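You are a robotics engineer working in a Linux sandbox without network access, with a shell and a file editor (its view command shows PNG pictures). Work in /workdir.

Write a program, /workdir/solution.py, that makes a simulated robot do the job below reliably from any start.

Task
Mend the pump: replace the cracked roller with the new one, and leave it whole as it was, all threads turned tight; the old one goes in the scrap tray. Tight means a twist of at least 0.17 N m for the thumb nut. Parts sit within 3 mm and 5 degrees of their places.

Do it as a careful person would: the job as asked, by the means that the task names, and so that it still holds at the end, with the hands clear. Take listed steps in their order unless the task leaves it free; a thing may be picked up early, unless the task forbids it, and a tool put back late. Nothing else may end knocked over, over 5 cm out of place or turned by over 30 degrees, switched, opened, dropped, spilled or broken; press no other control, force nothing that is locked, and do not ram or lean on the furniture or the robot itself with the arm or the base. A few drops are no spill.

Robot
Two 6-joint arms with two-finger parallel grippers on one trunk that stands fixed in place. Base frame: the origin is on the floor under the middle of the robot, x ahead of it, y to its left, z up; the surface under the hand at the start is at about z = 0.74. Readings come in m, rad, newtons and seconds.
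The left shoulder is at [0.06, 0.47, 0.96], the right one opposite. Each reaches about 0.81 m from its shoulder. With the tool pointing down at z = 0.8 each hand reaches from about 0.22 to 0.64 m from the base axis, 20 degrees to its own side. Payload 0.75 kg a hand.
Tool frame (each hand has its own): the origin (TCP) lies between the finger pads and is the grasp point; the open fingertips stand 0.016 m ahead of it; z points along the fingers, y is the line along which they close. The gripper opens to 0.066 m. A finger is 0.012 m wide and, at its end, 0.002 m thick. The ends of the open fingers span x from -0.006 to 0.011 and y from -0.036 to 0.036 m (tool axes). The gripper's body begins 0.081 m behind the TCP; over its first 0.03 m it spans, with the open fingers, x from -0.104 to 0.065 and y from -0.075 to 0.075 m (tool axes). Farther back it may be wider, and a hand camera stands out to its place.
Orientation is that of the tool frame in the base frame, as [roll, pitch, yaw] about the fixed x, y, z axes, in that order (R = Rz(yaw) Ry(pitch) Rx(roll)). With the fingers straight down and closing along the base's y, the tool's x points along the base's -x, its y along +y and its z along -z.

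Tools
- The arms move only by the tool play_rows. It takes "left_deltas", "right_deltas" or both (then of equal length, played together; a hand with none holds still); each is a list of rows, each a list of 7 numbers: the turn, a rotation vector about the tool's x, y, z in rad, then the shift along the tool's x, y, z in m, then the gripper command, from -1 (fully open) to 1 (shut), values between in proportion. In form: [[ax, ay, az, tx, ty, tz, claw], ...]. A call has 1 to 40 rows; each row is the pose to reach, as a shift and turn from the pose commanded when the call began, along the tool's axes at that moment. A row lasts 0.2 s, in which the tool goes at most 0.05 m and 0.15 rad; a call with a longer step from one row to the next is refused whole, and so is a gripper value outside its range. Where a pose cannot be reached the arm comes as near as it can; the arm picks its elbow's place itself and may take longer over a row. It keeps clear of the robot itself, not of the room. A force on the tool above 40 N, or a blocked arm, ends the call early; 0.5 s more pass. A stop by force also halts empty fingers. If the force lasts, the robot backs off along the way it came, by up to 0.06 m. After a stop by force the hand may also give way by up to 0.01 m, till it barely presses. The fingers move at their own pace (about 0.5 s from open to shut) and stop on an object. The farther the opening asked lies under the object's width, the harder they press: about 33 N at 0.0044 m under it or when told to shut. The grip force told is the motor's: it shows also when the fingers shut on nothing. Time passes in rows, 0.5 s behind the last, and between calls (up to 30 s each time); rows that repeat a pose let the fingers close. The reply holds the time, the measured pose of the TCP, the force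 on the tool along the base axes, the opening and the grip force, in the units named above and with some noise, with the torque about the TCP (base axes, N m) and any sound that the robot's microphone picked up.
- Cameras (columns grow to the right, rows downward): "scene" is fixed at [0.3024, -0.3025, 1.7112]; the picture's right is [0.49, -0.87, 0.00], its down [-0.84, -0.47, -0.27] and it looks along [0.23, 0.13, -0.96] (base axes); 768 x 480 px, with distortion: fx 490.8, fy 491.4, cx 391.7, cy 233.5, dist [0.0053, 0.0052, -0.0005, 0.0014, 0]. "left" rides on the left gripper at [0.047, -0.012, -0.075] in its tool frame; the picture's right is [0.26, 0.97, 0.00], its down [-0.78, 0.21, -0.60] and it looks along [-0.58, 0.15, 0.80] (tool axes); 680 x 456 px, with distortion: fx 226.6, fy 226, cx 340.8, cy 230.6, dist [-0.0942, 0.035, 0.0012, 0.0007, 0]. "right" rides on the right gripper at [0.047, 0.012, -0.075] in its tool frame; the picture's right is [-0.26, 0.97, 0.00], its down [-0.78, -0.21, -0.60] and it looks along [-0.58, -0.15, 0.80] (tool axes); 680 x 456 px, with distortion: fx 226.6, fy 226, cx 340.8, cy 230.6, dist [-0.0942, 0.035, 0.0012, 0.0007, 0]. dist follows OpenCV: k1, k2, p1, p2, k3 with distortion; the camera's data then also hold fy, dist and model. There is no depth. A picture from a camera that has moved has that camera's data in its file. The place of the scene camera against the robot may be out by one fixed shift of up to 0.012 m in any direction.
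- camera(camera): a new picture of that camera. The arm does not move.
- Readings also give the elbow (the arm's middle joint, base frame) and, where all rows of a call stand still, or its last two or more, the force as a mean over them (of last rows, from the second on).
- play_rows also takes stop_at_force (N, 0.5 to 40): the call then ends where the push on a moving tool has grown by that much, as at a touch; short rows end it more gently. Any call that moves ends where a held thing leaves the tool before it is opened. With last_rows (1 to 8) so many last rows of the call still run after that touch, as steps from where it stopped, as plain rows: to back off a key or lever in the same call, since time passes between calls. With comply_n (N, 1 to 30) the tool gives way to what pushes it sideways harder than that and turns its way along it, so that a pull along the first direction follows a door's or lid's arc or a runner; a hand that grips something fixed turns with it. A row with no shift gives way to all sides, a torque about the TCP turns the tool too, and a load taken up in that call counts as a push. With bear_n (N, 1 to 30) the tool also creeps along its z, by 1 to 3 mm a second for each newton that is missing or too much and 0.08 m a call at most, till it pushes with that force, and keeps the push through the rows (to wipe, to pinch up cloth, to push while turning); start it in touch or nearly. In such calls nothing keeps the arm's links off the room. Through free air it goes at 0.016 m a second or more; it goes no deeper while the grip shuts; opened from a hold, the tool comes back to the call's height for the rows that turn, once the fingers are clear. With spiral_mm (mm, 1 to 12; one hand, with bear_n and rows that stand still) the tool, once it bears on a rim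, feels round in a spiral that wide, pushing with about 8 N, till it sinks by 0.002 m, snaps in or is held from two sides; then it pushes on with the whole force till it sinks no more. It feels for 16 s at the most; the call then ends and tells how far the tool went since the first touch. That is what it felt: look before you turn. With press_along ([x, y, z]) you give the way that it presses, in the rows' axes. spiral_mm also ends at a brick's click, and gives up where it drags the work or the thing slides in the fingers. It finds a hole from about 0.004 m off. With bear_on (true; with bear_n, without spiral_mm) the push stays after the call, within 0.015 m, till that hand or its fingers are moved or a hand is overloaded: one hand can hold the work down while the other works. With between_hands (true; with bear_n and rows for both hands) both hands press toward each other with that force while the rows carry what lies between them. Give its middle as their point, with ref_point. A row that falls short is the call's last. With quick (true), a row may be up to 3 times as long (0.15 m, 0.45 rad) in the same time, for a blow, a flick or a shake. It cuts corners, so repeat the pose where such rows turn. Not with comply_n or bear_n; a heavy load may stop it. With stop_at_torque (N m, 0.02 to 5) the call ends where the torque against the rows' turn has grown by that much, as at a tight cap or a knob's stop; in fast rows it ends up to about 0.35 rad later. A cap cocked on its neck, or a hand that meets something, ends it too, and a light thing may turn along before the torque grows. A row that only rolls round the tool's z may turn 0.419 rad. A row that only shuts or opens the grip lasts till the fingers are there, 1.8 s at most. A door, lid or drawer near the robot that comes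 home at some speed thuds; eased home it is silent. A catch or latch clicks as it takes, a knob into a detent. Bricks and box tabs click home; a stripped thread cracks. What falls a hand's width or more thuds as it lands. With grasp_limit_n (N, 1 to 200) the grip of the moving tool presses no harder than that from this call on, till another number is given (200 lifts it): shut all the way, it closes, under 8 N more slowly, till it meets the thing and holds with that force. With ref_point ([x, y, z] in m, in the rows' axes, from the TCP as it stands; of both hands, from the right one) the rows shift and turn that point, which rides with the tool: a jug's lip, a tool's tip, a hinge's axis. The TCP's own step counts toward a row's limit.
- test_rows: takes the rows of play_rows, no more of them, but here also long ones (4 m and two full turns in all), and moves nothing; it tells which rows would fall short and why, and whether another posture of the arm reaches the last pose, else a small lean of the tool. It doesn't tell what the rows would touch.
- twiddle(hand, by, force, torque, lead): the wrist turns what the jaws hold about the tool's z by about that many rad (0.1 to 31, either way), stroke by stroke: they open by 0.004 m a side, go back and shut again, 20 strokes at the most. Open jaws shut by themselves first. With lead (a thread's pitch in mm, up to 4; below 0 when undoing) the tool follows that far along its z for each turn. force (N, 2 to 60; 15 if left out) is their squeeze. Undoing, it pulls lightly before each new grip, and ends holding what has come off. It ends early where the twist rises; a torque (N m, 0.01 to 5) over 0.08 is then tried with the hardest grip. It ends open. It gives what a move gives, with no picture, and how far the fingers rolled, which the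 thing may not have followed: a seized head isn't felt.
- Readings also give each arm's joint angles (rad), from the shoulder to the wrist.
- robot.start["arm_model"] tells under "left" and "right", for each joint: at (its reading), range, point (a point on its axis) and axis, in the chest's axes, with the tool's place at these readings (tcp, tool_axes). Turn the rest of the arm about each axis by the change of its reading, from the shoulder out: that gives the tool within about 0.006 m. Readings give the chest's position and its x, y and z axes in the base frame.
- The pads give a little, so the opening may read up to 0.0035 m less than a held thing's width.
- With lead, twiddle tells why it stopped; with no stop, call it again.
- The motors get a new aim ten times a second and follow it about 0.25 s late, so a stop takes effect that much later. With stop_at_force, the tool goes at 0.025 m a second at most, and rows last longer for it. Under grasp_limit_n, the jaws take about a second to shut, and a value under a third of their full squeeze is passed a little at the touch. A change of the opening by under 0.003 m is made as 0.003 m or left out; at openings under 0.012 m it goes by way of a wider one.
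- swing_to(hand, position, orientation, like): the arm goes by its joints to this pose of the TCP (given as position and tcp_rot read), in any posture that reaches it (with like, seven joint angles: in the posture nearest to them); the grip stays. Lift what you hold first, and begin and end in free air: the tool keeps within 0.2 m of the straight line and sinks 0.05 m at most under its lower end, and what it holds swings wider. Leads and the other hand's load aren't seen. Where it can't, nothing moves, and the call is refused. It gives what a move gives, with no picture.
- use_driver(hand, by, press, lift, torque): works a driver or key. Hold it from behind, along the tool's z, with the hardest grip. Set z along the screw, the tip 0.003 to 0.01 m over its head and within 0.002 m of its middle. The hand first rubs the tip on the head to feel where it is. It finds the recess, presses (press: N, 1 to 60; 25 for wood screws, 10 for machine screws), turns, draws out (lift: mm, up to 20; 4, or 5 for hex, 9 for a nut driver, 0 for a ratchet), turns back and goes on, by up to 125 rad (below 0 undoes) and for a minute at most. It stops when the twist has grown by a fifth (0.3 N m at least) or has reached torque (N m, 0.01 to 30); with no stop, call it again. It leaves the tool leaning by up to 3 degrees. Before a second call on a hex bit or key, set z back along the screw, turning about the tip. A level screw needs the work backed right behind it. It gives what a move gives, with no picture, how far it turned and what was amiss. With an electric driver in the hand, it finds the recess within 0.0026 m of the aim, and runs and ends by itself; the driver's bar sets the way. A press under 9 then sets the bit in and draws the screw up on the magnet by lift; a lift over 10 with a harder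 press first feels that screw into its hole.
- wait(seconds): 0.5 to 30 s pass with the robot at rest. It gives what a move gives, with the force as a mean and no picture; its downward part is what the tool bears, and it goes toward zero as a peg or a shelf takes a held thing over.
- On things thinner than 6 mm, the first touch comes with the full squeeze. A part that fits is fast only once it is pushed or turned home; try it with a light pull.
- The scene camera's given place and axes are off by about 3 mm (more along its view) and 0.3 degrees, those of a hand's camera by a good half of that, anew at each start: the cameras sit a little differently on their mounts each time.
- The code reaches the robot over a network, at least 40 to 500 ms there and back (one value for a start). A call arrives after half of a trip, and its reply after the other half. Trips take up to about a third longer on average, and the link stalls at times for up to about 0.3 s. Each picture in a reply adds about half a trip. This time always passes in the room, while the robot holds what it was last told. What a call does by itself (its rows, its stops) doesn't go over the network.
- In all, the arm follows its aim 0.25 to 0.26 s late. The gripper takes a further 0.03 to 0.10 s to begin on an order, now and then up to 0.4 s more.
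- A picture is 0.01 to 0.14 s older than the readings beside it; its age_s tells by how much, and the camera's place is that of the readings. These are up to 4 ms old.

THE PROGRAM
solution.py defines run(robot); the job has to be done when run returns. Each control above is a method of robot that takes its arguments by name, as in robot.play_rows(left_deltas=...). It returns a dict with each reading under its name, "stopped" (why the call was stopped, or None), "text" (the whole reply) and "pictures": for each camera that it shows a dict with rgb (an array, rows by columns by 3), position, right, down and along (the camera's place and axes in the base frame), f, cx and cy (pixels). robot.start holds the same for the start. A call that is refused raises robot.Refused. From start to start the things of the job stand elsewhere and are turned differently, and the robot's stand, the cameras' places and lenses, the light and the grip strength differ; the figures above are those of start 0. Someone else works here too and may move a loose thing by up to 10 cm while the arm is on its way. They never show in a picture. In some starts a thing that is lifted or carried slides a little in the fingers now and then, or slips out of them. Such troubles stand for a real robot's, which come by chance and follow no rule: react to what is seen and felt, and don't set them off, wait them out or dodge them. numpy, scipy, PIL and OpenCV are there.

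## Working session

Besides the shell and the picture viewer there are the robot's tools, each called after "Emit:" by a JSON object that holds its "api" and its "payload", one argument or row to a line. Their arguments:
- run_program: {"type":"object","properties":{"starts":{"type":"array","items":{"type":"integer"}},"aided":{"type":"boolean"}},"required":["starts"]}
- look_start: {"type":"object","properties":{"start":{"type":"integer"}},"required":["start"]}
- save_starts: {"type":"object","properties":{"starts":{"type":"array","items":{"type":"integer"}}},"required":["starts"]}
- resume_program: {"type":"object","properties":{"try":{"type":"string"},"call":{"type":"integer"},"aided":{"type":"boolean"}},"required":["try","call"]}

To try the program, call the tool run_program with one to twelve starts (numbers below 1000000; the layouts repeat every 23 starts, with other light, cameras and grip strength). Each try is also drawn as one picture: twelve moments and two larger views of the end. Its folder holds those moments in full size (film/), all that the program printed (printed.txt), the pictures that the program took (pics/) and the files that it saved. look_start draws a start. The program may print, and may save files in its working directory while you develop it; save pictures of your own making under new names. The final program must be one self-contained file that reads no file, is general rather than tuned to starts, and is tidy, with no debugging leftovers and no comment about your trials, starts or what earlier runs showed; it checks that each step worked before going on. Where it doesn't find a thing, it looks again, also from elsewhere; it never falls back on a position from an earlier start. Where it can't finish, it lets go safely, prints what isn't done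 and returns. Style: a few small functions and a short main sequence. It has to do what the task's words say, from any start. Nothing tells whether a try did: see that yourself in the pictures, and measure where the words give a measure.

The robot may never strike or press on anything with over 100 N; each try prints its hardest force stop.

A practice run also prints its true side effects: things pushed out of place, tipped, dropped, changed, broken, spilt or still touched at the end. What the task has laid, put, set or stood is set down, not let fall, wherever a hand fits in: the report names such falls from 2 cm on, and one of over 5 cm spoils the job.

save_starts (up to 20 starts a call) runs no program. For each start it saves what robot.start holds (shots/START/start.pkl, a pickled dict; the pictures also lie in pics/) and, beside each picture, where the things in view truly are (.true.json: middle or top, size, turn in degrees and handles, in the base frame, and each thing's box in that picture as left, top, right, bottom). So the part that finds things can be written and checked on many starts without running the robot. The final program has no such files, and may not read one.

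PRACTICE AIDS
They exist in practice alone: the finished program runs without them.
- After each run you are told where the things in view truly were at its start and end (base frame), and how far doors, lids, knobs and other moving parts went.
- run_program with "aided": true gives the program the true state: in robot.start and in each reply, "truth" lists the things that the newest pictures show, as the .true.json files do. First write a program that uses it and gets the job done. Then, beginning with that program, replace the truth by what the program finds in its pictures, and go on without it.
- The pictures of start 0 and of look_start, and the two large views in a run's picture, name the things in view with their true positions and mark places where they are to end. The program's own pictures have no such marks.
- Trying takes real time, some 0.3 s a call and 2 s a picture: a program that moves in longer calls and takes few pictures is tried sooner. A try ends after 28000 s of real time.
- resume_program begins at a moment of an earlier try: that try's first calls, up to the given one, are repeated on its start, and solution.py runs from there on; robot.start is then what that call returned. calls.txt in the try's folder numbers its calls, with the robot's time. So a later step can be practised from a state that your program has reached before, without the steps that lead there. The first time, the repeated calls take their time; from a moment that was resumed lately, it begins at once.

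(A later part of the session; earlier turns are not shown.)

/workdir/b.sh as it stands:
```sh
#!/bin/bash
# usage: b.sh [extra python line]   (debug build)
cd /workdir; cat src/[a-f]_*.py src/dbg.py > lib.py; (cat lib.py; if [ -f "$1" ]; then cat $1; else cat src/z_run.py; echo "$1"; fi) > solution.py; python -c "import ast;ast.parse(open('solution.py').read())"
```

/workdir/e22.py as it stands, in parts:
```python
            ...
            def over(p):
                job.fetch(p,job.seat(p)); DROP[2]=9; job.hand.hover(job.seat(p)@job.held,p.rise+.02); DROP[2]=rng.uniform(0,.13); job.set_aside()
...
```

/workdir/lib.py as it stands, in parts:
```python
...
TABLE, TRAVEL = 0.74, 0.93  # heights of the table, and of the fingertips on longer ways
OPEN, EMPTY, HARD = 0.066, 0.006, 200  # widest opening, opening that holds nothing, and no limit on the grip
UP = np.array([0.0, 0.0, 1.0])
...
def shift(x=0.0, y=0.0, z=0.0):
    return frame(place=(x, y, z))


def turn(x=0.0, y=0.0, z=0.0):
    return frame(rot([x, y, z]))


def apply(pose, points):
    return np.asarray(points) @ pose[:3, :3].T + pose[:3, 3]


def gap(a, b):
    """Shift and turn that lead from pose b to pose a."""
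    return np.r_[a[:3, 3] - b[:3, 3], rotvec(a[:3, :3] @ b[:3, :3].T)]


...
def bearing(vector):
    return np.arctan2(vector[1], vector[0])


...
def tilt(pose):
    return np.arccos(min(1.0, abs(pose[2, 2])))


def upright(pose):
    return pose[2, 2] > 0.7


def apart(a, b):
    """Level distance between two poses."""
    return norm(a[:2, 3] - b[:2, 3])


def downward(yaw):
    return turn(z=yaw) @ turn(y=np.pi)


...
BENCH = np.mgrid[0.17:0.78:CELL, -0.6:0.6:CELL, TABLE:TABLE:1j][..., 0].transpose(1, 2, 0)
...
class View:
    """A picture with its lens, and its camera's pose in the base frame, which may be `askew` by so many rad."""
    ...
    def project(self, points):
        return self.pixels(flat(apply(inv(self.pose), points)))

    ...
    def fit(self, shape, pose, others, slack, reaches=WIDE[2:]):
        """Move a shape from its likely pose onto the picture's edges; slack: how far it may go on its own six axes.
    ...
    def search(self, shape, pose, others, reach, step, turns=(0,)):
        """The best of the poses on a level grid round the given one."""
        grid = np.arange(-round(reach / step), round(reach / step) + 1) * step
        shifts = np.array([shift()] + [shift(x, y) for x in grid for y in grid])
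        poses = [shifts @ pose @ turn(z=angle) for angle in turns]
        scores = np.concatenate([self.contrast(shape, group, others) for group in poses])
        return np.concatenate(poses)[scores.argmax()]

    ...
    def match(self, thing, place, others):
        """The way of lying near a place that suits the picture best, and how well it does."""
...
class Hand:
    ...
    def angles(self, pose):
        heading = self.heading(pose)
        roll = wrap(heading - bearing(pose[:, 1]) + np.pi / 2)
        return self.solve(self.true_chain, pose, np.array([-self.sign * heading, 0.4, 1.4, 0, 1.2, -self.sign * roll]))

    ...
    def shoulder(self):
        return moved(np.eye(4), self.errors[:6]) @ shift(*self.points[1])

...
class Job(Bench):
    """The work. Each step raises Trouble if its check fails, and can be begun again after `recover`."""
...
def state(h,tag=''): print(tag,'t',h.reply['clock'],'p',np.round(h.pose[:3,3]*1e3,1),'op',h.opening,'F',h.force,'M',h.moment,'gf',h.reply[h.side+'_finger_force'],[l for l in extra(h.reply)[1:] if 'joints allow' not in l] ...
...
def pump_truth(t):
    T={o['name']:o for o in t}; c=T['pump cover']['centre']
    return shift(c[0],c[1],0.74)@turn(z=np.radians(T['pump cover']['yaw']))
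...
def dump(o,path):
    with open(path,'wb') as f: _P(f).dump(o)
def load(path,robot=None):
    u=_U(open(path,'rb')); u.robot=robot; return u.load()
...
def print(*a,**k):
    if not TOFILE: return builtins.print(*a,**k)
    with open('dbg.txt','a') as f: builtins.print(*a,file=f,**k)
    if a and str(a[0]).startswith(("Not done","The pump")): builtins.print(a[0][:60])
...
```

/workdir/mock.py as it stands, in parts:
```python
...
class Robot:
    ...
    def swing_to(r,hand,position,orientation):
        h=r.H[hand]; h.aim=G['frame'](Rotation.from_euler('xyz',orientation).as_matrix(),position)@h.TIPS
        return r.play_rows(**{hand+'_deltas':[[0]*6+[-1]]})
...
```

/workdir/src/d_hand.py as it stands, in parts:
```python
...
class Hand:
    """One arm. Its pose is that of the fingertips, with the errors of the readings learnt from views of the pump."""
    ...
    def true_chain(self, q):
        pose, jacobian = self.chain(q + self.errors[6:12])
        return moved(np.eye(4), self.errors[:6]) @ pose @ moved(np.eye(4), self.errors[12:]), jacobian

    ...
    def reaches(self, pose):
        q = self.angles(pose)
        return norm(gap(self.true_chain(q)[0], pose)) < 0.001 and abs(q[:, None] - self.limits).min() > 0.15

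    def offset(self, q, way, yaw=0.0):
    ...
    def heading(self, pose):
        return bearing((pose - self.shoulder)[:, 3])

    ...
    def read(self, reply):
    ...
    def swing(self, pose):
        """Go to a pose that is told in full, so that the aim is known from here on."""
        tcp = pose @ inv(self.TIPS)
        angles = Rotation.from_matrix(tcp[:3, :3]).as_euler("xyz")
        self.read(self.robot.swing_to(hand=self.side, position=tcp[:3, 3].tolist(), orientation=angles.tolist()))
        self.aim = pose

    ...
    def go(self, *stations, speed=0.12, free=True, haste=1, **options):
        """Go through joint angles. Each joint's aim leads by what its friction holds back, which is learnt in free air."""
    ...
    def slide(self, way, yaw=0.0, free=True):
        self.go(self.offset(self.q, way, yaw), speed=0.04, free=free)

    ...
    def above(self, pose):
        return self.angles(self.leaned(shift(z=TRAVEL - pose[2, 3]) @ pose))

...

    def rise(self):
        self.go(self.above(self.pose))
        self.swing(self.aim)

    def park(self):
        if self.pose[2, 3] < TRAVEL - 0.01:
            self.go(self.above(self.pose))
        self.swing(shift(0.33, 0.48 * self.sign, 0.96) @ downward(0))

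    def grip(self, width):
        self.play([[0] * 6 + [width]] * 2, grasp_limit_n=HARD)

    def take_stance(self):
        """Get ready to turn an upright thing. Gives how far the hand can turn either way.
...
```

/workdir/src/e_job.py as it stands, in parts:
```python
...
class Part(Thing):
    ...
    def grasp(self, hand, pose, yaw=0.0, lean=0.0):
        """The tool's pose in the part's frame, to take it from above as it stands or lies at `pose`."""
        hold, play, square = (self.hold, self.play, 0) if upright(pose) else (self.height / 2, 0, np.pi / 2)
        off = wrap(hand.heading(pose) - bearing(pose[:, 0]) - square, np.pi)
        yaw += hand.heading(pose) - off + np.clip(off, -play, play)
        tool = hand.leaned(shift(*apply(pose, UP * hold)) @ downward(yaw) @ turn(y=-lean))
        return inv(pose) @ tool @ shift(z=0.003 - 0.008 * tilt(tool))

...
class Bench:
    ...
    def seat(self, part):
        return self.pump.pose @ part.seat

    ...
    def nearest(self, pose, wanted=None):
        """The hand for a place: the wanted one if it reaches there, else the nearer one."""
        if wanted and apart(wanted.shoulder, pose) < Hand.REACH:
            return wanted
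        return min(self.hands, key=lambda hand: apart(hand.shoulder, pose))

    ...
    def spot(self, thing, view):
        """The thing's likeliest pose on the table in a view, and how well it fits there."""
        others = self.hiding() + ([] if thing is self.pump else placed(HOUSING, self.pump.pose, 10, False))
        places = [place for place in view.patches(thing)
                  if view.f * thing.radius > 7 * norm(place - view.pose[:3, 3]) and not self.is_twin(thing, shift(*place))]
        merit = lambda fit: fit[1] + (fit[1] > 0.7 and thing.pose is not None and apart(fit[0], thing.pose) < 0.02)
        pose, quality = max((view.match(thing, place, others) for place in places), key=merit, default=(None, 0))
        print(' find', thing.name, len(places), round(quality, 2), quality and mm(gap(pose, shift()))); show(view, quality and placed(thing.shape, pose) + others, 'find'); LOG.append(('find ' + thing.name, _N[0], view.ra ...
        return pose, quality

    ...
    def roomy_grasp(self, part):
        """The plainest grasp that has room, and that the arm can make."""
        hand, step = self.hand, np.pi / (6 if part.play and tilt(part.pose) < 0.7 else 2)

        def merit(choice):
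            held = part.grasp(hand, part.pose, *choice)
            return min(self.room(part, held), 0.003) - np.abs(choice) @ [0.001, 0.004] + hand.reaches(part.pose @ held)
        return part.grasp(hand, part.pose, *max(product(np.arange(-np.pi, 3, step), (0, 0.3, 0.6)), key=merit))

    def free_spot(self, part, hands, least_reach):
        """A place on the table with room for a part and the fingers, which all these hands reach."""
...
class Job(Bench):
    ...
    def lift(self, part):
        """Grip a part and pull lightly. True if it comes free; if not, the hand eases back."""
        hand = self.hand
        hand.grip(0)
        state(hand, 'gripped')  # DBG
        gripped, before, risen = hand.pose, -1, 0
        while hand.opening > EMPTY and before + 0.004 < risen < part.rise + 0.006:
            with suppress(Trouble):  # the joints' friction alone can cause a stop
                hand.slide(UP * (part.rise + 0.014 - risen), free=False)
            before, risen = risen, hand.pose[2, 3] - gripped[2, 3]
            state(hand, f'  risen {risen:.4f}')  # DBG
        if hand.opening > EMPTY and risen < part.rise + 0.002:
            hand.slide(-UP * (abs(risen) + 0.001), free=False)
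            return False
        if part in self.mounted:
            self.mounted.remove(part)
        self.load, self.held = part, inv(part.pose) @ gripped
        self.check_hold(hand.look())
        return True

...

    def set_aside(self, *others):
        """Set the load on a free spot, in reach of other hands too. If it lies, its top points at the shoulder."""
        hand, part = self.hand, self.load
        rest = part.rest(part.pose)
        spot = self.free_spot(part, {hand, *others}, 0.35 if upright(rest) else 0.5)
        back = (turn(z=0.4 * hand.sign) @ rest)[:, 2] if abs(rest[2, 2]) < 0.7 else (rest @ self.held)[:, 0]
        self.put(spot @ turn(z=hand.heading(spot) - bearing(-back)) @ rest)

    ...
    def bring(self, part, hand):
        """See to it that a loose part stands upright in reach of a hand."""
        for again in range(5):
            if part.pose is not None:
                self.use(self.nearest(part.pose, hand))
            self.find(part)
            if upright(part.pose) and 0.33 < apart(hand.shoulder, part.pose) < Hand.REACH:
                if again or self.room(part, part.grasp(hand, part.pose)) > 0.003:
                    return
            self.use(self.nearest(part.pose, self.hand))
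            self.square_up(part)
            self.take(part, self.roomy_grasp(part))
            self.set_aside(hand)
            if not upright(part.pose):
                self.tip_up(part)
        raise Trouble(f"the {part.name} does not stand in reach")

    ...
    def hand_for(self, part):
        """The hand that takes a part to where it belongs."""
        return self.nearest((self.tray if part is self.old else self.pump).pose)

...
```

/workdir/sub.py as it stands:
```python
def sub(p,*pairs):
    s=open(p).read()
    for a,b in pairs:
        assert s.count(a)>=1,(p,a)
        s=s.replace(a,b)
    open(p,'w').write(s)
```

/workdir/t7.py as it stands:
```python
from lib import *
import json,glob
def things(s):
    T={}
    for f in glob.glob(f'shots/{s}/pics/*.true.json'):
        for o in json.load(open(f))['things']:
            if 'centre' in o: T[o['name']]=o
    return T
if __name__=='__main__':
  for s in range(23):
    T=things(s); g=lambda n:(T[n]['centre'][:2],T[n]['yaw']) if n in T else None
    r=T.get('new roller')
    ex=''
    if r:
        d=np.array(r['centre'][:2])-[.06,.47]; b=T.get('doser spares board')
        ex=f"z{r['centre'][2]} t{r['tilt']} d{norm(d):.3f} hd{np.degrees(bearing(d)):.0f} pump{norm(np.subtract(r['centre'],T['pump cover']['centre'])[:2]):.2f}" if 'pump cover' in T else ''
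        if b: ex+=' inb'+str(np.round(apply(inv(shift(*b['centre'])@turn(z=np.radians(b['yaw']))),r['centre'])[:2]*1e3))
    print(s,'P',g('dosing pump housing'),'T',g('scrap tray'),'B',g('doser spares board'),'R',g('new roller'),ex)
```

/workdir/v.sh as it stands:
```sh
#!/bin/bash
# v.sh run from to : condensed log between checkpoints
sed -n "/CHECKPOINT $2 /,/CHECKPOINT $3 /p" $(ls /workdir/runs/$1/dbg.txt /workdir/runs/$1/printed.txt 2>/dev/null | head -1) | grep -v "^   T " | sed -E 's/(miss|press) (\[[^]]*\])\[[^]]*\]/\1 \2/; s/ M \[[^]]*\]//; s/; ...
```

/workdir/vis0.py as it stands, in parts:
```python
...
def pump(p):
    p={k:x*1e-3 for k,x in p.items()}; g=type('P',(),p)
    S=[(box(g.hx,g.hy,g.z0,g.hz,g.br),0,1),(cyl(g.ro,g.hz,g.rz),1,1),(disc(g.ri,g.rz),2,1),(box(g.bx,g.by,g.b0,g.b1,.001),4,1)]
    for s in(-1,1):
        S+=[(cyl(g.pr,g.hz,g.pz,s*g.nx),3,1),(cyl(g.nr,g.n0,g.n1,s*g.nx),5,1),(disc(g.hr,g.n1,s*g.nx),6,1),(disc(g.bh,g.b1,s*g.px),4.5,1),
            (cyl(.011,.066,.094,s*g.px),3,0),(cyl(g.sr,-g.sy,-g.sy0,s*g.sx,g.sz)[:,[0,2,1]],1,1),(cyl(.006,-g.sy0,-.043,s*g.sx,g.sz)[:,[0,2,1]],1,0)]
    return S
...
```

```bash
cd /workdir && ./v.sh 041_start327 2 99 | tail -32; tail -12 runs/041_start327/calls.txt | cut -c1-300; cat > t36.py <<'E'
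from t7 import *
class R:
    Refused=Exception
R.start=pickle.load(open('shots/0/start.pkl','rb')); job=Job(R); h=job.hands[1]
print(h.limits)
for z in (0.75,0.8,0.93):
  print('z',z)
  for lean in (0,.1,.2,.3,.41,.53,.6,.8):
    print(lean,[round(float(h.angles(shift(*apply(h.shoulder@turn(z=.6),[r,0,0])[:2],z)@downward(.6)@turn(y=-lean))[4]),2) for r in (.33,.35,.4,.45,.5,.53,.55,.575,.6)])
E
python t36.py
```

```text
 measure thumb nut [0.1 -0. 0.2][0. 0. 0.] 1.0 [1. 0.7 1.5]
stroke -0.76 twist -0.12 t 261.2 p [515.3 -36.5 864.8] op 0.0241 F [-16.8 -13. -2.7] gf 8.9
[(0.865, -142.0)]
 measure thumb nut [-0.4 -0. 0.4][-0. -0. 0.1] 0.98 [1.3 0.6 1.3]
stroke -0.76 twist -0.14 t 269.5 p [515.5 -36.6 865. ] op 0.0241 F [-16.6 -13.2 -3.1] gf 8.6
[(0.865, -55.0)]
 measure thumb nut [0.4 0.1 0.3][0. 0. 0.1] 0.98 [0.8 0.3 -1.7]
stroke -0.76 twist -0.12 t 276.6 p [515.4 -35.7 868. ] op 0.0241 F [-16. -12.5 -3.2] gf 8.7
[(0.865, 33.0)]
 measure thumb nut [0.2 -0.2 0. ][0. 0. 0.1] 1.0 [0.9 -0.1 -1.8]
stroke -0.76 twist 0.03 t 283.8 p [515.7 -34.8 868.3] op 0.0241 F [-8.1 -5.5 0. ] gf 8.1
[(0.866, 120.0)]
 measure thumb nut [-0.3 0.1 0.3][0. 0. 0.] 1.0 [1. 0.5 0.5]
stroke -0.70 twist -0.05 t 291.7 p [514.8 -35.8 868.5] op 0.0238 F [-11.7 -9.6 -5. ] gf 9.7
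[(0.866, -152.0)]
gripped t 292.9 p [515.2 -35.7 868.7] op 0.0235 F [13.9 11.3 0.4] gf 32.6
 risen 0.0213 t 295.0 p [513.2 -36.8 890. ] op 0.0235 F [1.2 1.6 0.4] gf 32.3
 measure thumb nut [0.9 -1.6 3.8][0.6 -0.5 -0.3] 0.98
 measure thumb nut [-0.1 -0.1 0.1][-0. 0. -0.1] 1.0
down t 312.0 p [353.6 -258.1 748.9] op 0.0235 F [-2.3 -1.9 2.4] gf 33.0
[4.1 2.3 2.1][-0. -0.4 0.1]
Trouble: the place is out of reach.
trouble t 314.7 p [355.4 -256.5 755.4] op 0.0394 F [9.2 5.5 -6.5] gf 0.0 ["right hand out of reach, approached as far as the arm can: row 2 (row 2: the arm can't take that pose from this posture; short by 0.006 m and 0.0 rad)"]
Trouble: the place is out of reach.
trouble t 321.8 p [401.6 -229.8 886.3] op 0.0394 F [-0.9 2.3 -4.2] gf 0.0 ["right hand out of reach, approached as far as the arm can: row 6 (row 6: the arm can't take that pose from this posture; short by 0.003 m and 0.017 rad)"]
Trouble: the place is out of reach.
trouble t 327.4 p [402.8 -225.4 953.2] op 0.0394 F [-0.5 -2.2 2.6] gf 0.0 ["right hand out of reach, approached as far as the arm can: row 2 (row 2: the arm can't take that pose from this posture; short by 0.009 m and 0.052 rad)"]
Trouble: the place is out of reach.
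trouble t 330.2 p [402. -223.7 953.8] op 0.0394 F [-3.2 -2.1 1.5] gf 0.0 ["right hand out of reach, approached as far as the arm can: row 2 (row 2: the arm can't take that pose from this posture; short by 0.008 m and 0.035 rad)"]
Trouble: the place is out of reach.
trouble t 332.9 p [400.9 -222.2 953.2] op 0.0394 F [-0.3 -2.7 4.5] gf 0.0 ["right hand out of reach, approached as far as the arm can: row 2 (row 2: the arm can't take that pose from this posture; short by 0.008 m and 0.035 rad)"]
Not done: take off the thumb nut12
140 323.4 s play_rows
141 326.2 s play_rows
142 327.4 s play_rows
143 327.7 s camera
144 329.0 s play_rows
145 330.2 s play_rows
146 330.4 s camera
147 331.7 s play_rows
148 332.9 s play_rows
149 333.1 s camera
150 334.3 s play_rows
151 335.9 s play_rows
[[-3.0543  3.0543]
 [-1.8151  1.2217]
 [ 0.0349  3.1067]
 [-3.0543  3.0543]
 [-1.8326  2.1991]
 [-3.0543  3.0543]]
z 0.75
0 [0.57, 0.61, 0.72, 0.84, 0.97, 1.07, 1.14, 1.25, 1.43]
0.1 [0.42, 0.46, 0.57, 0.68, 0.81, 0.89, 0.96, 1.05, 1.17]
0.2 [0.27, 0.31, 0.41, 0.52, 0.65, 0.73, 0.79, 0.87, 0.96]
0.3 [0.11, 0.15, 0.26, 0.36, 0.48, 0.56, 0.61, 0.69, 0.77]
0.41 [-0.07, -0.03, 0.08, 0.18, 0.3, 0.37, 0.43, 0.5, 0.57]
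0.53 [-0.29, -0.25, -0.13, -0.02, 0.1, 0.17, 0.22, 0.29, 0.36]
0.6 [-0.43, -0.38, -0.26, -0.14, -0.02, 0.05, 0.1, 0.17, 0.24]
0.8 [-0.85, -0.78, -0.63, -0.5, -0.37, -0.29, -0.24, -0.17, -0.1]
z 0.8
0 [0.73, 0.76, 0.85, 0.95, 1.08, 1.17, 1.24, 1.35, 1.55]
0.1 [0.59, 0.62, 0.71, 0.8, 0.92, 1.0, 1.06, 1.15, 1.27]
0.2 [0.45, 0.48, 0.56, 0.65, 0.76, 0.84, 0.89, 0.97, 1.06]
0.3 [0.3, 0.33, 0.41, 0.5, 0.6, 0.67, 0.72, 0.79, 0.87]
0.41 [0.13, 0.16, 0.24, 0.32, 0.42, 0.49, 0.54, 0.6, 0.67]
0.53 [-0.07, -0.04, 0.04, 0.13, 0.23, 0.29, 0.34, 0.4, 0.46]
0.6 [-0.2, -0.17, -0.08, 0.01, 0.11, 0.17, 0.22, 0.28, 0.34]
0.8 [-0.6, -0.56, -0.45, -0.34, -0.24, -0.17, -0.12, -0.07, -0.0]
z 0.93
0 [1.17, 1.18, 1.23, 1.31, 1.42, 1.51, 1.59, 1.79, 1.79]
0.1 [1.05, 1.06, 1.1, 1.17, 1.26, 1.34, 1.4, 1.51, 1.76]
0.2 [0.93, 0.94, 0.97, 1.03, 1.11, 1.18, 1.23, 1.31, 1.42]
0.3 [0.81, 0.82, 0.84, 0.89, 0.96, 1.01, 1.06, 1.12, 1.21]
0.41 [0.68, 0.67, 0.69, 0.73, 0.79, 0.84, 0.88, 0.93, 1.0]
0.53 [0.52, 0.51, 0.52, 0.55, 0.6, 0.65, 0.68, 0.73, 0.79]
0.6 [0.42, 0.41, 0.41, 0.44, 0.49, 0.53, 0.57, 0.61, 0.66]
0.8 [0.12, 0.11, 0.1, 0.12, 0.17, 0.2, 0.23, 0.27, 0.32]
```

View /workdir/start0/pics/000_scene.png

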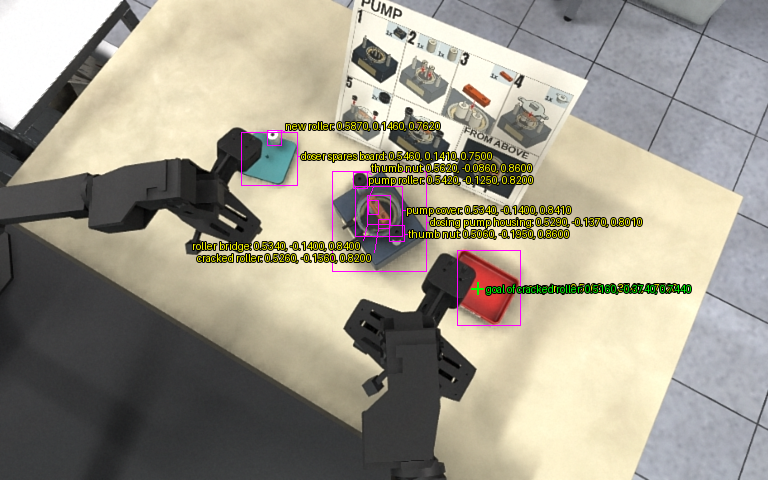

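```bash
cd /workdir && cp -r src src_v041 && python - <<'E'
from sub import sub
sub('src/d_hand.py',
("""        return norm(gap(self.true_chain(q)[0], pose)) < 0.001 and abs(q[:, None] - self.limits).min() > 0.15
""","""        return norm(gap(self.true_chain(q)[0], pose)) < 0.001 and min(abs(q[:, None] - self.limits).min(), q[4]) > 0.15
"""),
("""        angles = Rotation.from_matrix(tcp[:3, :3]).as_euler("xyz")
        self.read(self.robot.swing_to(hand=self.side, position=tcp[:3, 3].tolist(), orientation=angles.tolist()))
""","""        angles, like = Rotation.from_matrix(tcp[:3, :3]).as_euler("xyz").tolist(), np.insert(self.angles(pose), 2, 0).tolist()
        self.read(self.robot.swing_to(hand=self.side, position=tcp[:3, 3].tolist(), orientation=angles, like=like))
"""),
("""    def rise(self):
        self.go(self.above(self.pose))
        self.swing(self.aim)

    def park(self):
        if self.pose[2, 3] < TRAVEL - 0.01:
            self.go(self.above(self.pose))
""","""    def rise(self):
        \"\"\"Go up to the height of travel. There a swing sets the wrist right, should it have rolled over.\"\"\"
        try:
            self.go(self.above(self.pose))
        except Trouble:
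            if self.pose[2, 3] < TRAVEL - 0.01:
                raise
        self.swing(self.aim)

    def park(self):
        if self.pose[2, 3] < TRAVEL - 0.01:
            self.go(self.above(self.pose))
"""))
sub('src/e_job.py',
("""        merit = lambda fit: fit[1] + (fit[1] > 0.7 and thing.pose is not None and apart(fit[0], thing.pose) < 0.02)
        pose, quality = max((view.match(thing, place, others) for place in places), key=merit, default=(None, 0))
""","""        fits = [view.match(thing, place, others) for place in places]
        if isinstance(thing, Part):  # a fit from afar is never sure
            fits = [(pose, quality if apart(pose, view.pose) < 0.2 else min(quality, 0.7)) for pose, quality in fits]
        merit = lambda fit: fit[1] + (fit[1] > 0.7 and thing.pose is not None and apart(fit[0], thing.pose) < 0.02)
        pose, quality = max(fits, key=merit, default=(None, 0))
"""),
("""        gripped, before, risen = hand.pose, -1, 0
        while hand.opening > EMPTY and before + 0.004 < risen < part.rise + 0.006:
            with suppress(Trouble):  # the joints' friction alone can cause a stop
                hand.slide(UP * (part.rise + 0.014 - risen), free=False)
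            before, risen = risen, hand.pose[2, 3] - gripped[2, 3]
            state(hand, f'  risen {risen:.4f}')  # DBG
""","""        gripped, risen = hand.pose, 0
        for pull in (0.014, 0.018, 0.022, 0.026):
            with suppress(Trouble):  # the joints' friction alone can cause a stop
                hand.slide(UP * (part.rise + pull - risen), free=False)
            risen = hand.pose[2, 3] - gripped[2, 3]
            state(hand, f'  risen {risen:.4f}')  # DBG
            if hand.opening < EMPTY or not 0.004 < risen < part.rise + 0.006:
                break
"""),
("""        spot = self.free_spot(part, {hand, *others}, 0.35 if upright(rest) else 0.5)
""","""        spot = self.free_spot(part, {hand, *others}, self.least_reach(part, self.held) if upright(rest) else 0.5)
"""),
("""            if upright(part.pose) and 0.33 < apart(hand.shoulder, part.pose) < Hand.REACH:
""","""            if upright(part.pose) and self.least_reach(part) - 0.025 < apart(hand.shoulder, part.pose) < Hand.REACH:
"""),
("""    def set_aside(self, *others):
""","""    def least_reach(self, part, held=downward(0)):
        \"\"\"How far out a part has to stand for the wrist to stay bent, when held thus or as its seat needs it.\"\"\"
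        lean = max(tilt(held), tilt(part.grasp(self.hand_for(part), self.seat(part))))
        return np.clip(0.19 + 0.7 * lean, 0.35, 0.53)

    def set_aside(self, *others):
"""),
("(0, 0.3, 0.6)","(0, 0.3, 0.55)"),
)
E
./b.sh ""; cat t7.py | head -30
cat > t37.py <<'E'
from t7 import *
class R:
    Refused=Exception
for s in range(23):
    R.start=pickle.load(open(f'shots/{s}/start.pkl','rb')); T=things(s); job=Job(R); job.pump.pose=pump_truth(T.values())
    P=lambda n:shift(*next(v for k,v in T.items() if n in k)['centre'][:2],TABLE)
    job.tray.pose=P('tray'); job.board.pose=P('board'); job.new.pose=P('new roller')
    h=job.nearest(job.pump.pose); out=f'{s} {h.side[0]} '
    if not job.least_reach(job.new)-.025<apart(h.shoulder,job.new.pose)<Hand.REACH:
        job.new.pose=job.free_spot(job.new,{h,job.nearest(job.new.pose)},.35); out+=f'new {job.new.pose[:2,3].round(2)}'
    for part in (*job.nuts,job.cover,job.bridge):
        p=job.seat(part); held=part.grasp(h,p)
        if part in job.nuts and tilt(held)>.12: held=held@turn(y=-.12)
        job.mounted.remove(part)
        spot=job.free_spot(part,{h},job.least_reach(part,held)); part.pose=spot
        tool=spot@turn(z=h.heading(spot)-bearing(-held[:,0]))@held
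        room=min(apart(spot,t.pose)-t.radius-part.radius for t in job.things if t.pose is not None and t is not part and t not in job.mounted)
        out+=f"| {part.name[:3]} {spot[:2,3].round(2)} l{tilt(held):.2f} b{h.angles(tool)[4]:.2f} rm{room:.2f} "
    print(out)
E
python t37.py
```

```text
from lib import *
import json,glob
def things(s):
    T={}
    for f in glob.glob(f'shots/{s}/pics/*.true.json'):
        for o in json.load(open(f))['things']:
            if 'centre' in o: T[o['name']]=o
    return T
if __name__=='__main__':
  for s in range(23):
    T=things(s); g=lambda n:(T[n]['centre'][:2],T[n]['yaw']) if n in T else None
    r=T.get('new roller')
    ex=''
    if r:
        d=np.array(r['centre'][:2])-[.06,.47]; b=T.get('doser spares board')
        ex=f"z{r['centre'][2]} t{r['tilt']} d{norm(d):.3f} hd{np.degrees(bearing(d)):.0f} pump{norm(np.subtract(r['centre'],T['pump cover']['centre'])[:2]):.2f}" if 'pump cover' in T else ''
        if b: ex+=' inb'+str(np.round(apply(inv(shift(*b['centre'])@turn(z=np.radians(b['yaw']))),r['centre'])[:2]*1e3))
    print(s,'P',g('dosing pump housing'),'T',g('scrap tray'),'B',g('doser spares board'),'R',g('new roller'),ex)
0 r new [0.33 0.  ]| thu [ 0.35 -0.27] l0.00 b0.61 rm0.11 | thu [ 0.35 -0.07] l0.43 b0.25 rm0.05 | cov [ 0.29 -0.17] l0.10 b0.63 rm0.03 | bri [ 0.41 -0.49] l0.08 b0.50 rm0.05 
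1 l | thu [0.35 0.27] l0.07 b0.51 rm0.10 | thu [0.3  0.21] l0.04 b0.56 rm0.05 | cov [0.41 0.4 ] l0.04 b0.71 rm0.06 | bri [0.56 0.39] l0.03 b0.98 rm0.05 
2 r new [0.33 0.  ]| thu [ 0.35 -0.27] l0.00 b0.61 rm0.11 | thu [ 0.6  -0.28] l0.45 b0.42 rm0.05 | cov [ 0.29 -0.18] l0.11 b0.60 rm0.02 | bri [ 0.39 -0.33] l0.09 b0.49 rm0.03 
3 l | thu [0.29 0.02] l0.45 b0.25 rm0.09 | thu [0.35 0.27] l0.00 b0.61 rm0.13 | cov [0.41 0.41] l0.13 b0.56 rm0.05 | bri [0.29 0.2 ] l0.11 b0.47 rm0.05 Traceback (most recent call last):
  File "/workdir/t37.py", line 7, in <module>
    job.tray.pose=P('tray'); job.board.pose=P('board'); job.new.pose=P('new roller')
                  ~^^^^^^^^
  File "/workdir/t37.py", line 6, in <lambda>
    P=lambda n:shift(*next(v for k,v in T.items() if n in k)['centre'][:2],TABLE)
                      ~~~~^^^^^^^^^^^^^^^^^^^^^^^^^^^^^^^^^^
StopIteration
```

```bash
cd /workdir && sed -i "s/    P=lambda n:.*/    P=lambda n:next((shift(*v['centre'][:2],TABLE) for k,v in T.items() if n in k),shift(.55,.6,TABLE))/" t37.py && python t37.py
```

```text
0 r new [0.33 0.  ]| thu [ 0.35 -0.27] l0.00 b0.61 rm0.11 | thu [ 0.35 -0.07] l0.43 b0.25 rm0.05 | cov [ 0.29 -0.17] l0.10 b0.63 rm0.03 | bri [ 0.41 -0.49] l0.08 b0.50 rm0.05 
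1 l | thu [0.35 0.27] l0.07 b0.51 rm0.10 | thu [0.3  0.21] l0.04 b0.56 rm0.05 | cov [0.41 0.4 ] l0.04 b0.71 rm0.06 | bri [0.56 0.39] l0.03 b0.98 rm0.05 
2 r new [0.33 0.  ]| thu [ 0.35 -0.27] l0.00 b0.61 rm0.11 | thu [ 0.6  -0.28] l0.45 b0.42 rm0.05 | cov [ 0.29 -0.18] l0.11 b0.60 rm0.02 | bri [ 0.39 -0.33] l0.09 b0.49 rm0.03 
3 l | thu [0.29 0.02] l0.45 b0.25 rm0.09 | thu [0.35 0.27] l0.00 b0.61 rm0.13 | cov [0.41 0.41] l0.13 b0.56 rm0.05 | bri [0.29 0.2 ] l0.11 b0.47 rm0.05 
4 r new [0.32 0.  ]| thu [ 0.39 -0.34] l0.00 b0.61 rm0.10 | thu [ 0.47 -0.35] l0.08 b0.66 rm0.05 | cov [ 0.41 -0.48] l0.00 b0.70 rm0.06 | bri [ 0.56 -0.34] l0.00 b1.01 rm0.05 
5 r new [0.29 0.04]| thu [ 0.35 -0.27] l0.00 b0.61 rm0.12 | thu [ 0.49 -0.26] l0.41 b0.25 rm0.05 | cov [ 0.41 -0.49] l0.06 b0.62 rm0.05 | bri [ 0.29 -0.2 ] l0.04 b0.55 rm0.05 
6 r new [0.3  0.03]| thu [ 0.35 -0.27] l0.00 b0.61 rm0.12 | thu [ 0.51 -0.28] l0.42 b0.26 rm0.10 | cov [ 0.42 -0.39] l0.06 b0.65 rm0.05 | bri [ 0.29 -0.2 ] l0.05 b0.53 rm0.05 
7 l | thu [0.55 0.38] l0.43 b0.26 rm0.05 | thu [0.35 0.27] l0.00 b0.61 rm0.12 | cov [0.41 0.4 ] l0.08 b0.61 rm0.06 | bri [0.29 0.2 ] l0.07 b0.51 rm0.05 
8 r new [0.29 0.03]| thu [ 0.35 -0.27] l0.00 b0.61 rm0.11 | thu [ 0.51 -0.44] l0.37 b0.25 rm0.05 | cov [ 0.63 -0.49] l0.10 b1.17 rm0.05 | bri [ 0.29 -0.2 ] l0.09 b0.53 rm0.05 
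9 r new [0.3  0.03]| thu [ 0.35 -0.27] l0.00 b0.61 rm0.11 | thu [ 0.3  -0.21] l0.10 b0.47 rm0.05 | cov [ 0.41 -0.42] l0.02 b0.70 rm0.05 | bri [ 0.43 -0.28] l0.00 b0.74 rm0.04 
10 l | thu [0.35 0.27] l0.01 b0.60 rm0.08 | thu [0.3  0.21] l0.04 b0.56 rm0.05 | cov [0.41 0.41] l0.01 b0.71 rm0.06 | bri [0.56 0.37] l0.00 b0.99 rm0.05 
11 r new [0.33 0.  ]| thu [ 0.35 -0.27] l0.00 b0.61 rm0.11 | thu [ 0.58 -0.45] l0.46 b0.27 rm0.06 | cov [ 0.41 -0.46] l0.11 b0.56 rm0.05 | bri [ 0.29 -0.2 ] l0.10 b0.47 rm0.05 
12 r new [0.33 0.  ]| thu [ 0.35 -0.27] l0.00 b0.61 rm0.09 | thu [ 0.59 -0.48] l0.50 b0.23 rm0.06 | cov [ 0.29 -0.16] l0.17 b0.56 rm0.04 | bri [ 0.41 -0.48] l0.15 b0.41 rm0.05 
13 r new [0.29 0.02]| thu [ 0.35 -0.27] l0.08 b0.50 rm0.06 | thu [ 0.32 -0.2 ] l0.25 b0.28 rm0.05 | cov [ 0.41 -0.48] l0.09 b0.70 rm0.05 | bri [ 0.56 -0.45] l0.08 b0.95 rm0.05 
14 r new [0.29 0.01]| thu [ 0.35 -0.27] l0.00 b0.61 rm0.12 | thu [ 0.52 -0.48] l0.38 b0.26 rm0.05 | cov [ 0.41 -0.44] l0.06 b0.64 rm0.03 | bri [ 0.29 -0.2 ] l0.04 b0.56 rm0.05 
15 r new [0.29 0.05]| thu [ 0.35 -0.27] l0.00 b0.61 rm0.09 | thu [ 0.55 -0.17] l0.53 b0.29 rm0.05 | cov [ 0.41 -0.48] l0.18 b0.46 rm0.05 | bri [ 0.29 -0.2 ] l0.17 b0.37 rm0.05 
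16 r new [0.31 0.02]| thu [ 0.35 -0.27] l0.00 b0.61 rm0.11 | thu [ 0.48 -0.29] l0.37 b0.27 rm0.09 | cov [ 0.41 -0.41] l0.03 b0.67 rm0.05 | bri [ 0.29 -0.2 ] l0.02 b0.58 rm0.05 
17 r new [0.29 0.05]| thu [ 0.35 -0.27] l0.00 b0.61 rm0.06 | thu [ 0.48 -0.44] l0.33 b0.25 rm0.05 | cov [ 0.62 -0.46] l0.00 b1.24 rm0.05 | bri [ 0.3  -0.21] l0.00 b0.60 rm0.04 
18 r new [0.29 0.04]| thu [ 0.35 -0.27] l0.07 b0.51 rm0.10 | thu [ 0.39 -0.34] l0.00 b0.62 rm0.05 | cov [ 0.43 -0.47] l0.00 b0.74 rm0.05 | bri [ 0.58 -0.47] l0.00 b1.02 rm0.05 
19 r new [0.29 0.05]| thu [ 0.35 -0.27] l0.00 b0.61 rm0.11 | thu [ 0.41 -0.22] l0.30 b0.32 rm0.05 | cov [ 0.41 -0.41] l0.00 b0.71 rm0.05 | bri [ 0.3  -0.21] l0.00 b0.60 rm0.04 
20 r new [0.29 0.05]| thu [ 0.35 -0.27] l0.00 b0.61 rm0.13 | thu [ 0.54 -0.36] l0.43 b0.25 rm0.05 | cov [ 0.41 -0.4 ] l0.11 b0.60 rm0.05 | bri [ 0.29 -0.2 ] l0.10 b0.49 rm0.05 
21 r new [0.3  0.01]| thu [ 0.35 -0.27] l0.00 b0.61 rm0.12 | thu [ 0.52 -0.39] l0.39 b0.26 rm0.05 | cov [ 0.41 -0.47] l0.06 b0.63 rm0.05 | bri [ 0.29 -0.2 ] l0.05 b0.54 rm0.05 
22 r new [0.33 0.  ]| thu [ 0.35 -0.27] l0.00 b0.61 rm0.13 | thu [ 0.58 -0.48] l0.47 b0.25 rm0.06 | cov [ 0.41 -0.44] l0.14 b0.55 rm0.05 | bri [ 0.29 -0.2 ] l0.13 b0.45 rm0.05 
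```

```bash
cd /workdir && python - <<'E'
from lib import *
import glob,re
L={}
for f in sorted(glob.glob('runs/0[34]*/ck_1.pkl')):
    s=int(re.search(r'start(\d+)',f).group(1))
    try:
        job,n=load(f)
        L[s%23]=(job.tray.pose,job.board.pose,job.new.pose)
    except Exception as e: pass
print(sorted(L)); pickle.dump(L,open('v/lay.pkl','wb'))
for k in sorted(L): print(k,[None if p is None else p[:2,3].round(2) for p in L[k]])
E
sed -i "s/^    h=job.nearest(job.pump.pose)/    L=pickle.load(open('v\/lay.pkl','rb'))\n    if s in L: job.tray.pose=L[s][0]\n    h=job.nearest(job.pump.pose)/" t37.py; python t37.py
```

```text
[0, 1, 2, 3, 4, 5, 6, 7, 8, 9, 10, 11, 12, 13, 14, 15, 17, 18, 19, 21, 22]
0 [array([ 0.52, -0.39]), array([0.55, 0.13]), array([0.55, 0.13])]
1 [array([ 0.54, -0.26]), array([0.54, 0.23]), array([0.54, 0.23])]
2 [array([ 0.5 , -0.39]), array([0.52, 0.15]), array([0.52, 0.15])]
3 [array([ 0.55, -0.23]), array([0.59, 0.33]), array([0.59, 0.33])]
4 [array([ 0.65, -0.39]), array([0.58, 0.15]), array([0.58, 0.15])]
5 [array([ 0.57, -0.38]), array([0.56, 0.15]), array([0.56, 0.15])]
6 [array([ 0.62, -0.39]), array([0.59, 0.13]), array([0.59, 0.13])]
7 [array([ 0.63, -0.26]), array([0.63, 0.29]), array([0.63, 0.29])]
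8 [array([ 0.56, -0.29]), array([0.56, 0.21]), array([0.56, 0.21])]
9 [array([ 0.58, -0.3 ]), array([0.59, 0.21]), array([0.59, 0.21])]
10 [array([ 0.49, -0.27]), array([0.49, 0.23]), array([0.49, 0.23])]
11 [array([ 0.55, -0.33]), array([0.63, 0.14]), array([0.63, 0.14])]
12 [array([ 0.51, -0.36]), array([0.51, 0.17]), array([0.51, 0.17])]
13 [array([ 0.5 , -0.31]), array([0.53, 0.22]), array([0.53, 0.22])]
14 [array([ 0.56, -0.34]), array([0.54, 0.13]), array([0.54, 0.13])]
15 [array([ 0.53, -0.31]), array([0.49, 0.23]), array([0.49, 0.23])]
17 [array([ 0.5, -0.3]), array([0.53, 0.16]), array([0.53, 0.16])]
18 [array([ 0.56, -0.31]), array([0.56, 0.17]), array([0.56, 0.17])]
19 [array([ 0.55, -0.27]), array([0.53, 0.23]), array([0.53, 0.23])]
21 [array([ 0.62, -0.28]), array([0.55, 0.24]), array([0.55, 0.24])]
22 [array([ 0.59, -0.33]), array([0.51, 0.14]), array([0.51, 0.14])]
0 r new [0.33 0.  ]| thu [ 0.35 -0.27] l0.00 b0.61 rm0.12 | thu [ 0.35 -0.07] l0.43 b0.25 rm0.05 | cov [ 0.29 -0.17] l0.10 b0.63 rm0.03 | bri [ 0.39 -0.34] l0.08 b0.50 rm0.03 
1 l | thu [0.35 0.27] l0.07 b0.51 rm0.10 | thu [0.3  0.21] l0.04 b0.56 rm0.05 | cov [0.41 0.4 ] l0.04 b0.71 rm0.06 | bri [0.56 0.39] l0.03 b0.98 rm0.05 
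2 r new [0.33 0.  ]| thu [ 0.35 -0.27] l0.00 b0.61 rm0.10 | thu [ 0.6  -0.29] l0.45 b0.41 rm0.05 | cov [ 0.29 -0.18] l0.11 b0.60 rm0.02 | bri [ 0.42 -0.28] l0.09 b0.60 rm0.03 
3 l | thu [0.29 0.02] l0.45 b0.25 rm0.09 | thu [0.35 0.27] l0.00 b0.61 rm0.13 | cov [0.41 0.41] l0.13 b0.56 rm0.05 | bri [0.29 0.2 ] l0.11 b0.47 rm0.05 
4 r new [0.32 0.  ]| thu [ 0.39 -0.34] l0.00 b0.61 rm0.10 | thu [ 0.47 -0.35] l0.08 b0.66 rm0.05 | cov [ 0.41 -0.48] l0.00 b0.70 rm0.06 | bri [ 0.29 -0.2 ] l0.00 b0.60 rm0.05 
5 r new [0.29 0.04]| thu [ 0.35 -0.27] l0.00 b0.61 rm0.12 | thu [ 0.5  -0.26] l0.41 b0.27 rm0.05 | cov [ 0.41 -0.49] l0.06 b0.62 rm0.05 | bri [ 0.29 -0.2 ] l0.04 b0.55 rm0.05 
6 r new [0.3  0.03]| thu [ 0.35 -0.27] l0.00 b0.61 rm0.12 | thu [ 0.51 -0.28] l0.42 b0.26 rm0.07 | cov [ 0.42 -0.39] l0.06 b0.65 rm0.05 | bri [ 0.29 -0.2 ] l0.05 b0.53 rm0.05 
7 l | thu [0.55 0.38] l0.43 b0.26 rm0.05 | thu [0.35 0.27] l0.00 b0.61 rm0.12 | cov [0.41 0.4 ] l0.08 b0.61 rm0.06 | bri [0.29 0.2 ] l0.07 b0.51 rm0.05 
8 r new [0.29 0.03]| thu [ 0.35 -0.27] l0.00 b0.61 rm0.12 | thu [ 0.51 -0.43] l0.37 b0.26 rm0.05 | cov [ 0.4  -0.38] l0.10 b0.63 rm0.03 | bri [ 0.29 -0.2 ] l0.09 b0.53 rm0.05 
9 r new [0.3  0.03]| thu [ 0.35 -0.27] l0.00 b0.61 rm0.11 | thu [ 0.3  -0.21] l0.10 b0.47 rm0.05 | cov [ 0.41 -0.4 ] l0.02 b0.71 rm0.05 | bri [ 0.55 -0.46] l0.00 b0.93 rm0.05 
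10 l | thu [0.35 0.27] l0.01 b0.60 rm0.08 | thu [0.3  0.21] l0.04 b0.56 rm0.05 | cov [0.41 0.41] l0.01 b0.71 rm0.06 | bri [0.56 0.37] l0.00 b0.99 rm0.05 
11 r new [0.33 0.  ]| thu [ 0.35 -0.27] l0.00 b0.61 rm0.12 | thu [ 0.58 -0.47] l0.46 b0.27 rm0.06 | cov [ 0.41 -0.48] l0.11 b0.56 rm0.06 | bri [ 0.29 -0.2 ] l0.10 b0.47 rm0.05 
12 r new [0.33 0.  ]| thu [ 0.35 -0.27] l0.00 b0.61 rm0.09 | thu [ 0.59 -0.48] l0.50 b0.23 rm0.05 | cov [ 0.29 -0.16] l0.17 b0.56 rm0.04 | bri [ 0.41 -0.48] l0.15 b0.41 rm0.05 
13 r new [0.29 0.02]| thu [ 0.35 -0.27] l0.08 b0.50 rm0.06 | thu [ 0.32 -0.2 ] l0.25 b0.28 rm0.05 | cov [ 0.41 -0.49] l0.09 b0.70 rm0.06 | bri [ 0.56 -0.45] l0.08 b0.95 rm0.05 
14 r new [0.29 0.01]| thu [ 0.35 -0.27] l0.00 b0.61 rm0.12 | thu [ 0.52 -0.47] l0.38 b0.26 rm0.05 | cov [ 0.41 -0.43] l0.06 b0.64 rm0.03 | bri [ 0.29 -0.2 ] l0.04 b0.56 rm0.05 
15 r new [0.29 0.05]| thu [ 0.35 -0.27] l0.00 b0.61 rm0.09 | thu [ 0.55 -0.17] l0.53 b0.29 rm0.05 | cov [ 0.41 -0.48] l0.18 b0.46 rm0.05 | bri [ 0.29 -0.2 ] l0.17 b0.37 rm0.05 
16 r new [0.31 0.02]| thu [ 0.35 -0.27] l0.00 b0.61 rm0.11 | thu [ 0.48 -0.29] l0.37 b0.27 rm0.09 | cov [ 0.41 -0.41] l0.03 b0.67 rm0.05 | bri [ 0.29 -0.2 ] l0.02 b0.58 rm0.05 
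17 r new [0.29 0.05]| thu [ 0.35 -0.27] l0.00 b0.61 rm0.06 | thu [ 0.48 -0.44] l0.33 b0.25 rm0.05 | cov [ 0.62 -0.46] l0.00 b1.24 rm0.05 | bri [ 0.3  -0.21] l0.00 b0.60 rm0.04 
18 r new [0.29 0.04]| thu [ 0.35 -0.27] l0.07 b0.51 rm0.10 | thu [ 0.39 -0.34] l0.00 b0.62 rm0.05 | cov [ 0.43 -0.47] l0.00 b0.74 rm0.05 | bri [ 0.58 -0.47] l0.00 b1.02 rm0.05 
19 r new [0.29 0.05]| thu [ 0.35 -0.27] l0.00 b0.61 rm0.11 | thu [ 0.41 -0.22] l0.30 b0.32 rm0.05 | cov [ 0.41 -0.42] l0.00 b0.71 rm0.05 | bri [ 0.3  -0.21] l0.00 b0.60 rm0.04 
20 r new [0.29 0.05]| thu [ 0.35 -0.27] l0.00 b0.61 rm0.13 | thu [ 0.54 -0.36] l0.43 b0.25 rm0.05 | cov [ 0.41 -0.4 ] l0.11 b0.60 rm0.05 | bri [ 0.29 -0.2 ] l0.10 b0.49 rm0.05 
21 r new [0.3  0.01]| thu [ 0.35 -0.27] l0.00 b0.61 rm0.12 | thu [ 0.52 -0.38] l0.39 b0.26 rm0.05 | cov [ 0.41 -0.46] l0.06 b0.63 rm0.05 | bri [ 0.29 -0.2 ] l0.05 b0.54 rm0.05 
22 r new [0.33 0.  ]| thu [ 0.35 -0.27] l0.00 b0.61 rm0.13 | thu [ 0.58 -0.48] l0.47 b0.25 rm0.06 | cov [ 0.41 -0.43] l0.14 b0.55 rm0.05 | bri [ 0.29 -0.2 ] l0.13 b0.45 rm0.05 
```

```bash
cd /workdir && python - <<'E'
from lib import *
ims=[]
for s in range(23):
    st=pickle.load(open(f'shots/{s}/start.pkl','rb')); v=View(st['pictures']['scene']); im=st['pictures']['scene']['rgb'][...,::-1].copy()
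    P=BENCH[::5,::5].reshape(-1,3)
    for sg in (1,-1):
        r=norm(P[:,:2]-[.06,.47*sg],axis=1); fit=(r>.35)&(r<.575)&(P[:,0]>.285)&(abs(P[:,1])<.5)
        for p in v.project(P[fit]): cv2.circle(im,tuple(np.rint(p).astype(int)),1,(255,0,0) if sg>0 else (0,128,0),-1)
    ims.append(cv2.resize(im,None,fx=.5,fy=.5,interpolation=cv2.INTER_AREA))
ims.append(ims[0]*0)
cv2.imwrite('v/m.png',np.vstack([np.hstack(ims[i:i+4]) for i in range(0,24,4)]))
E
```

```text
(no output)
```

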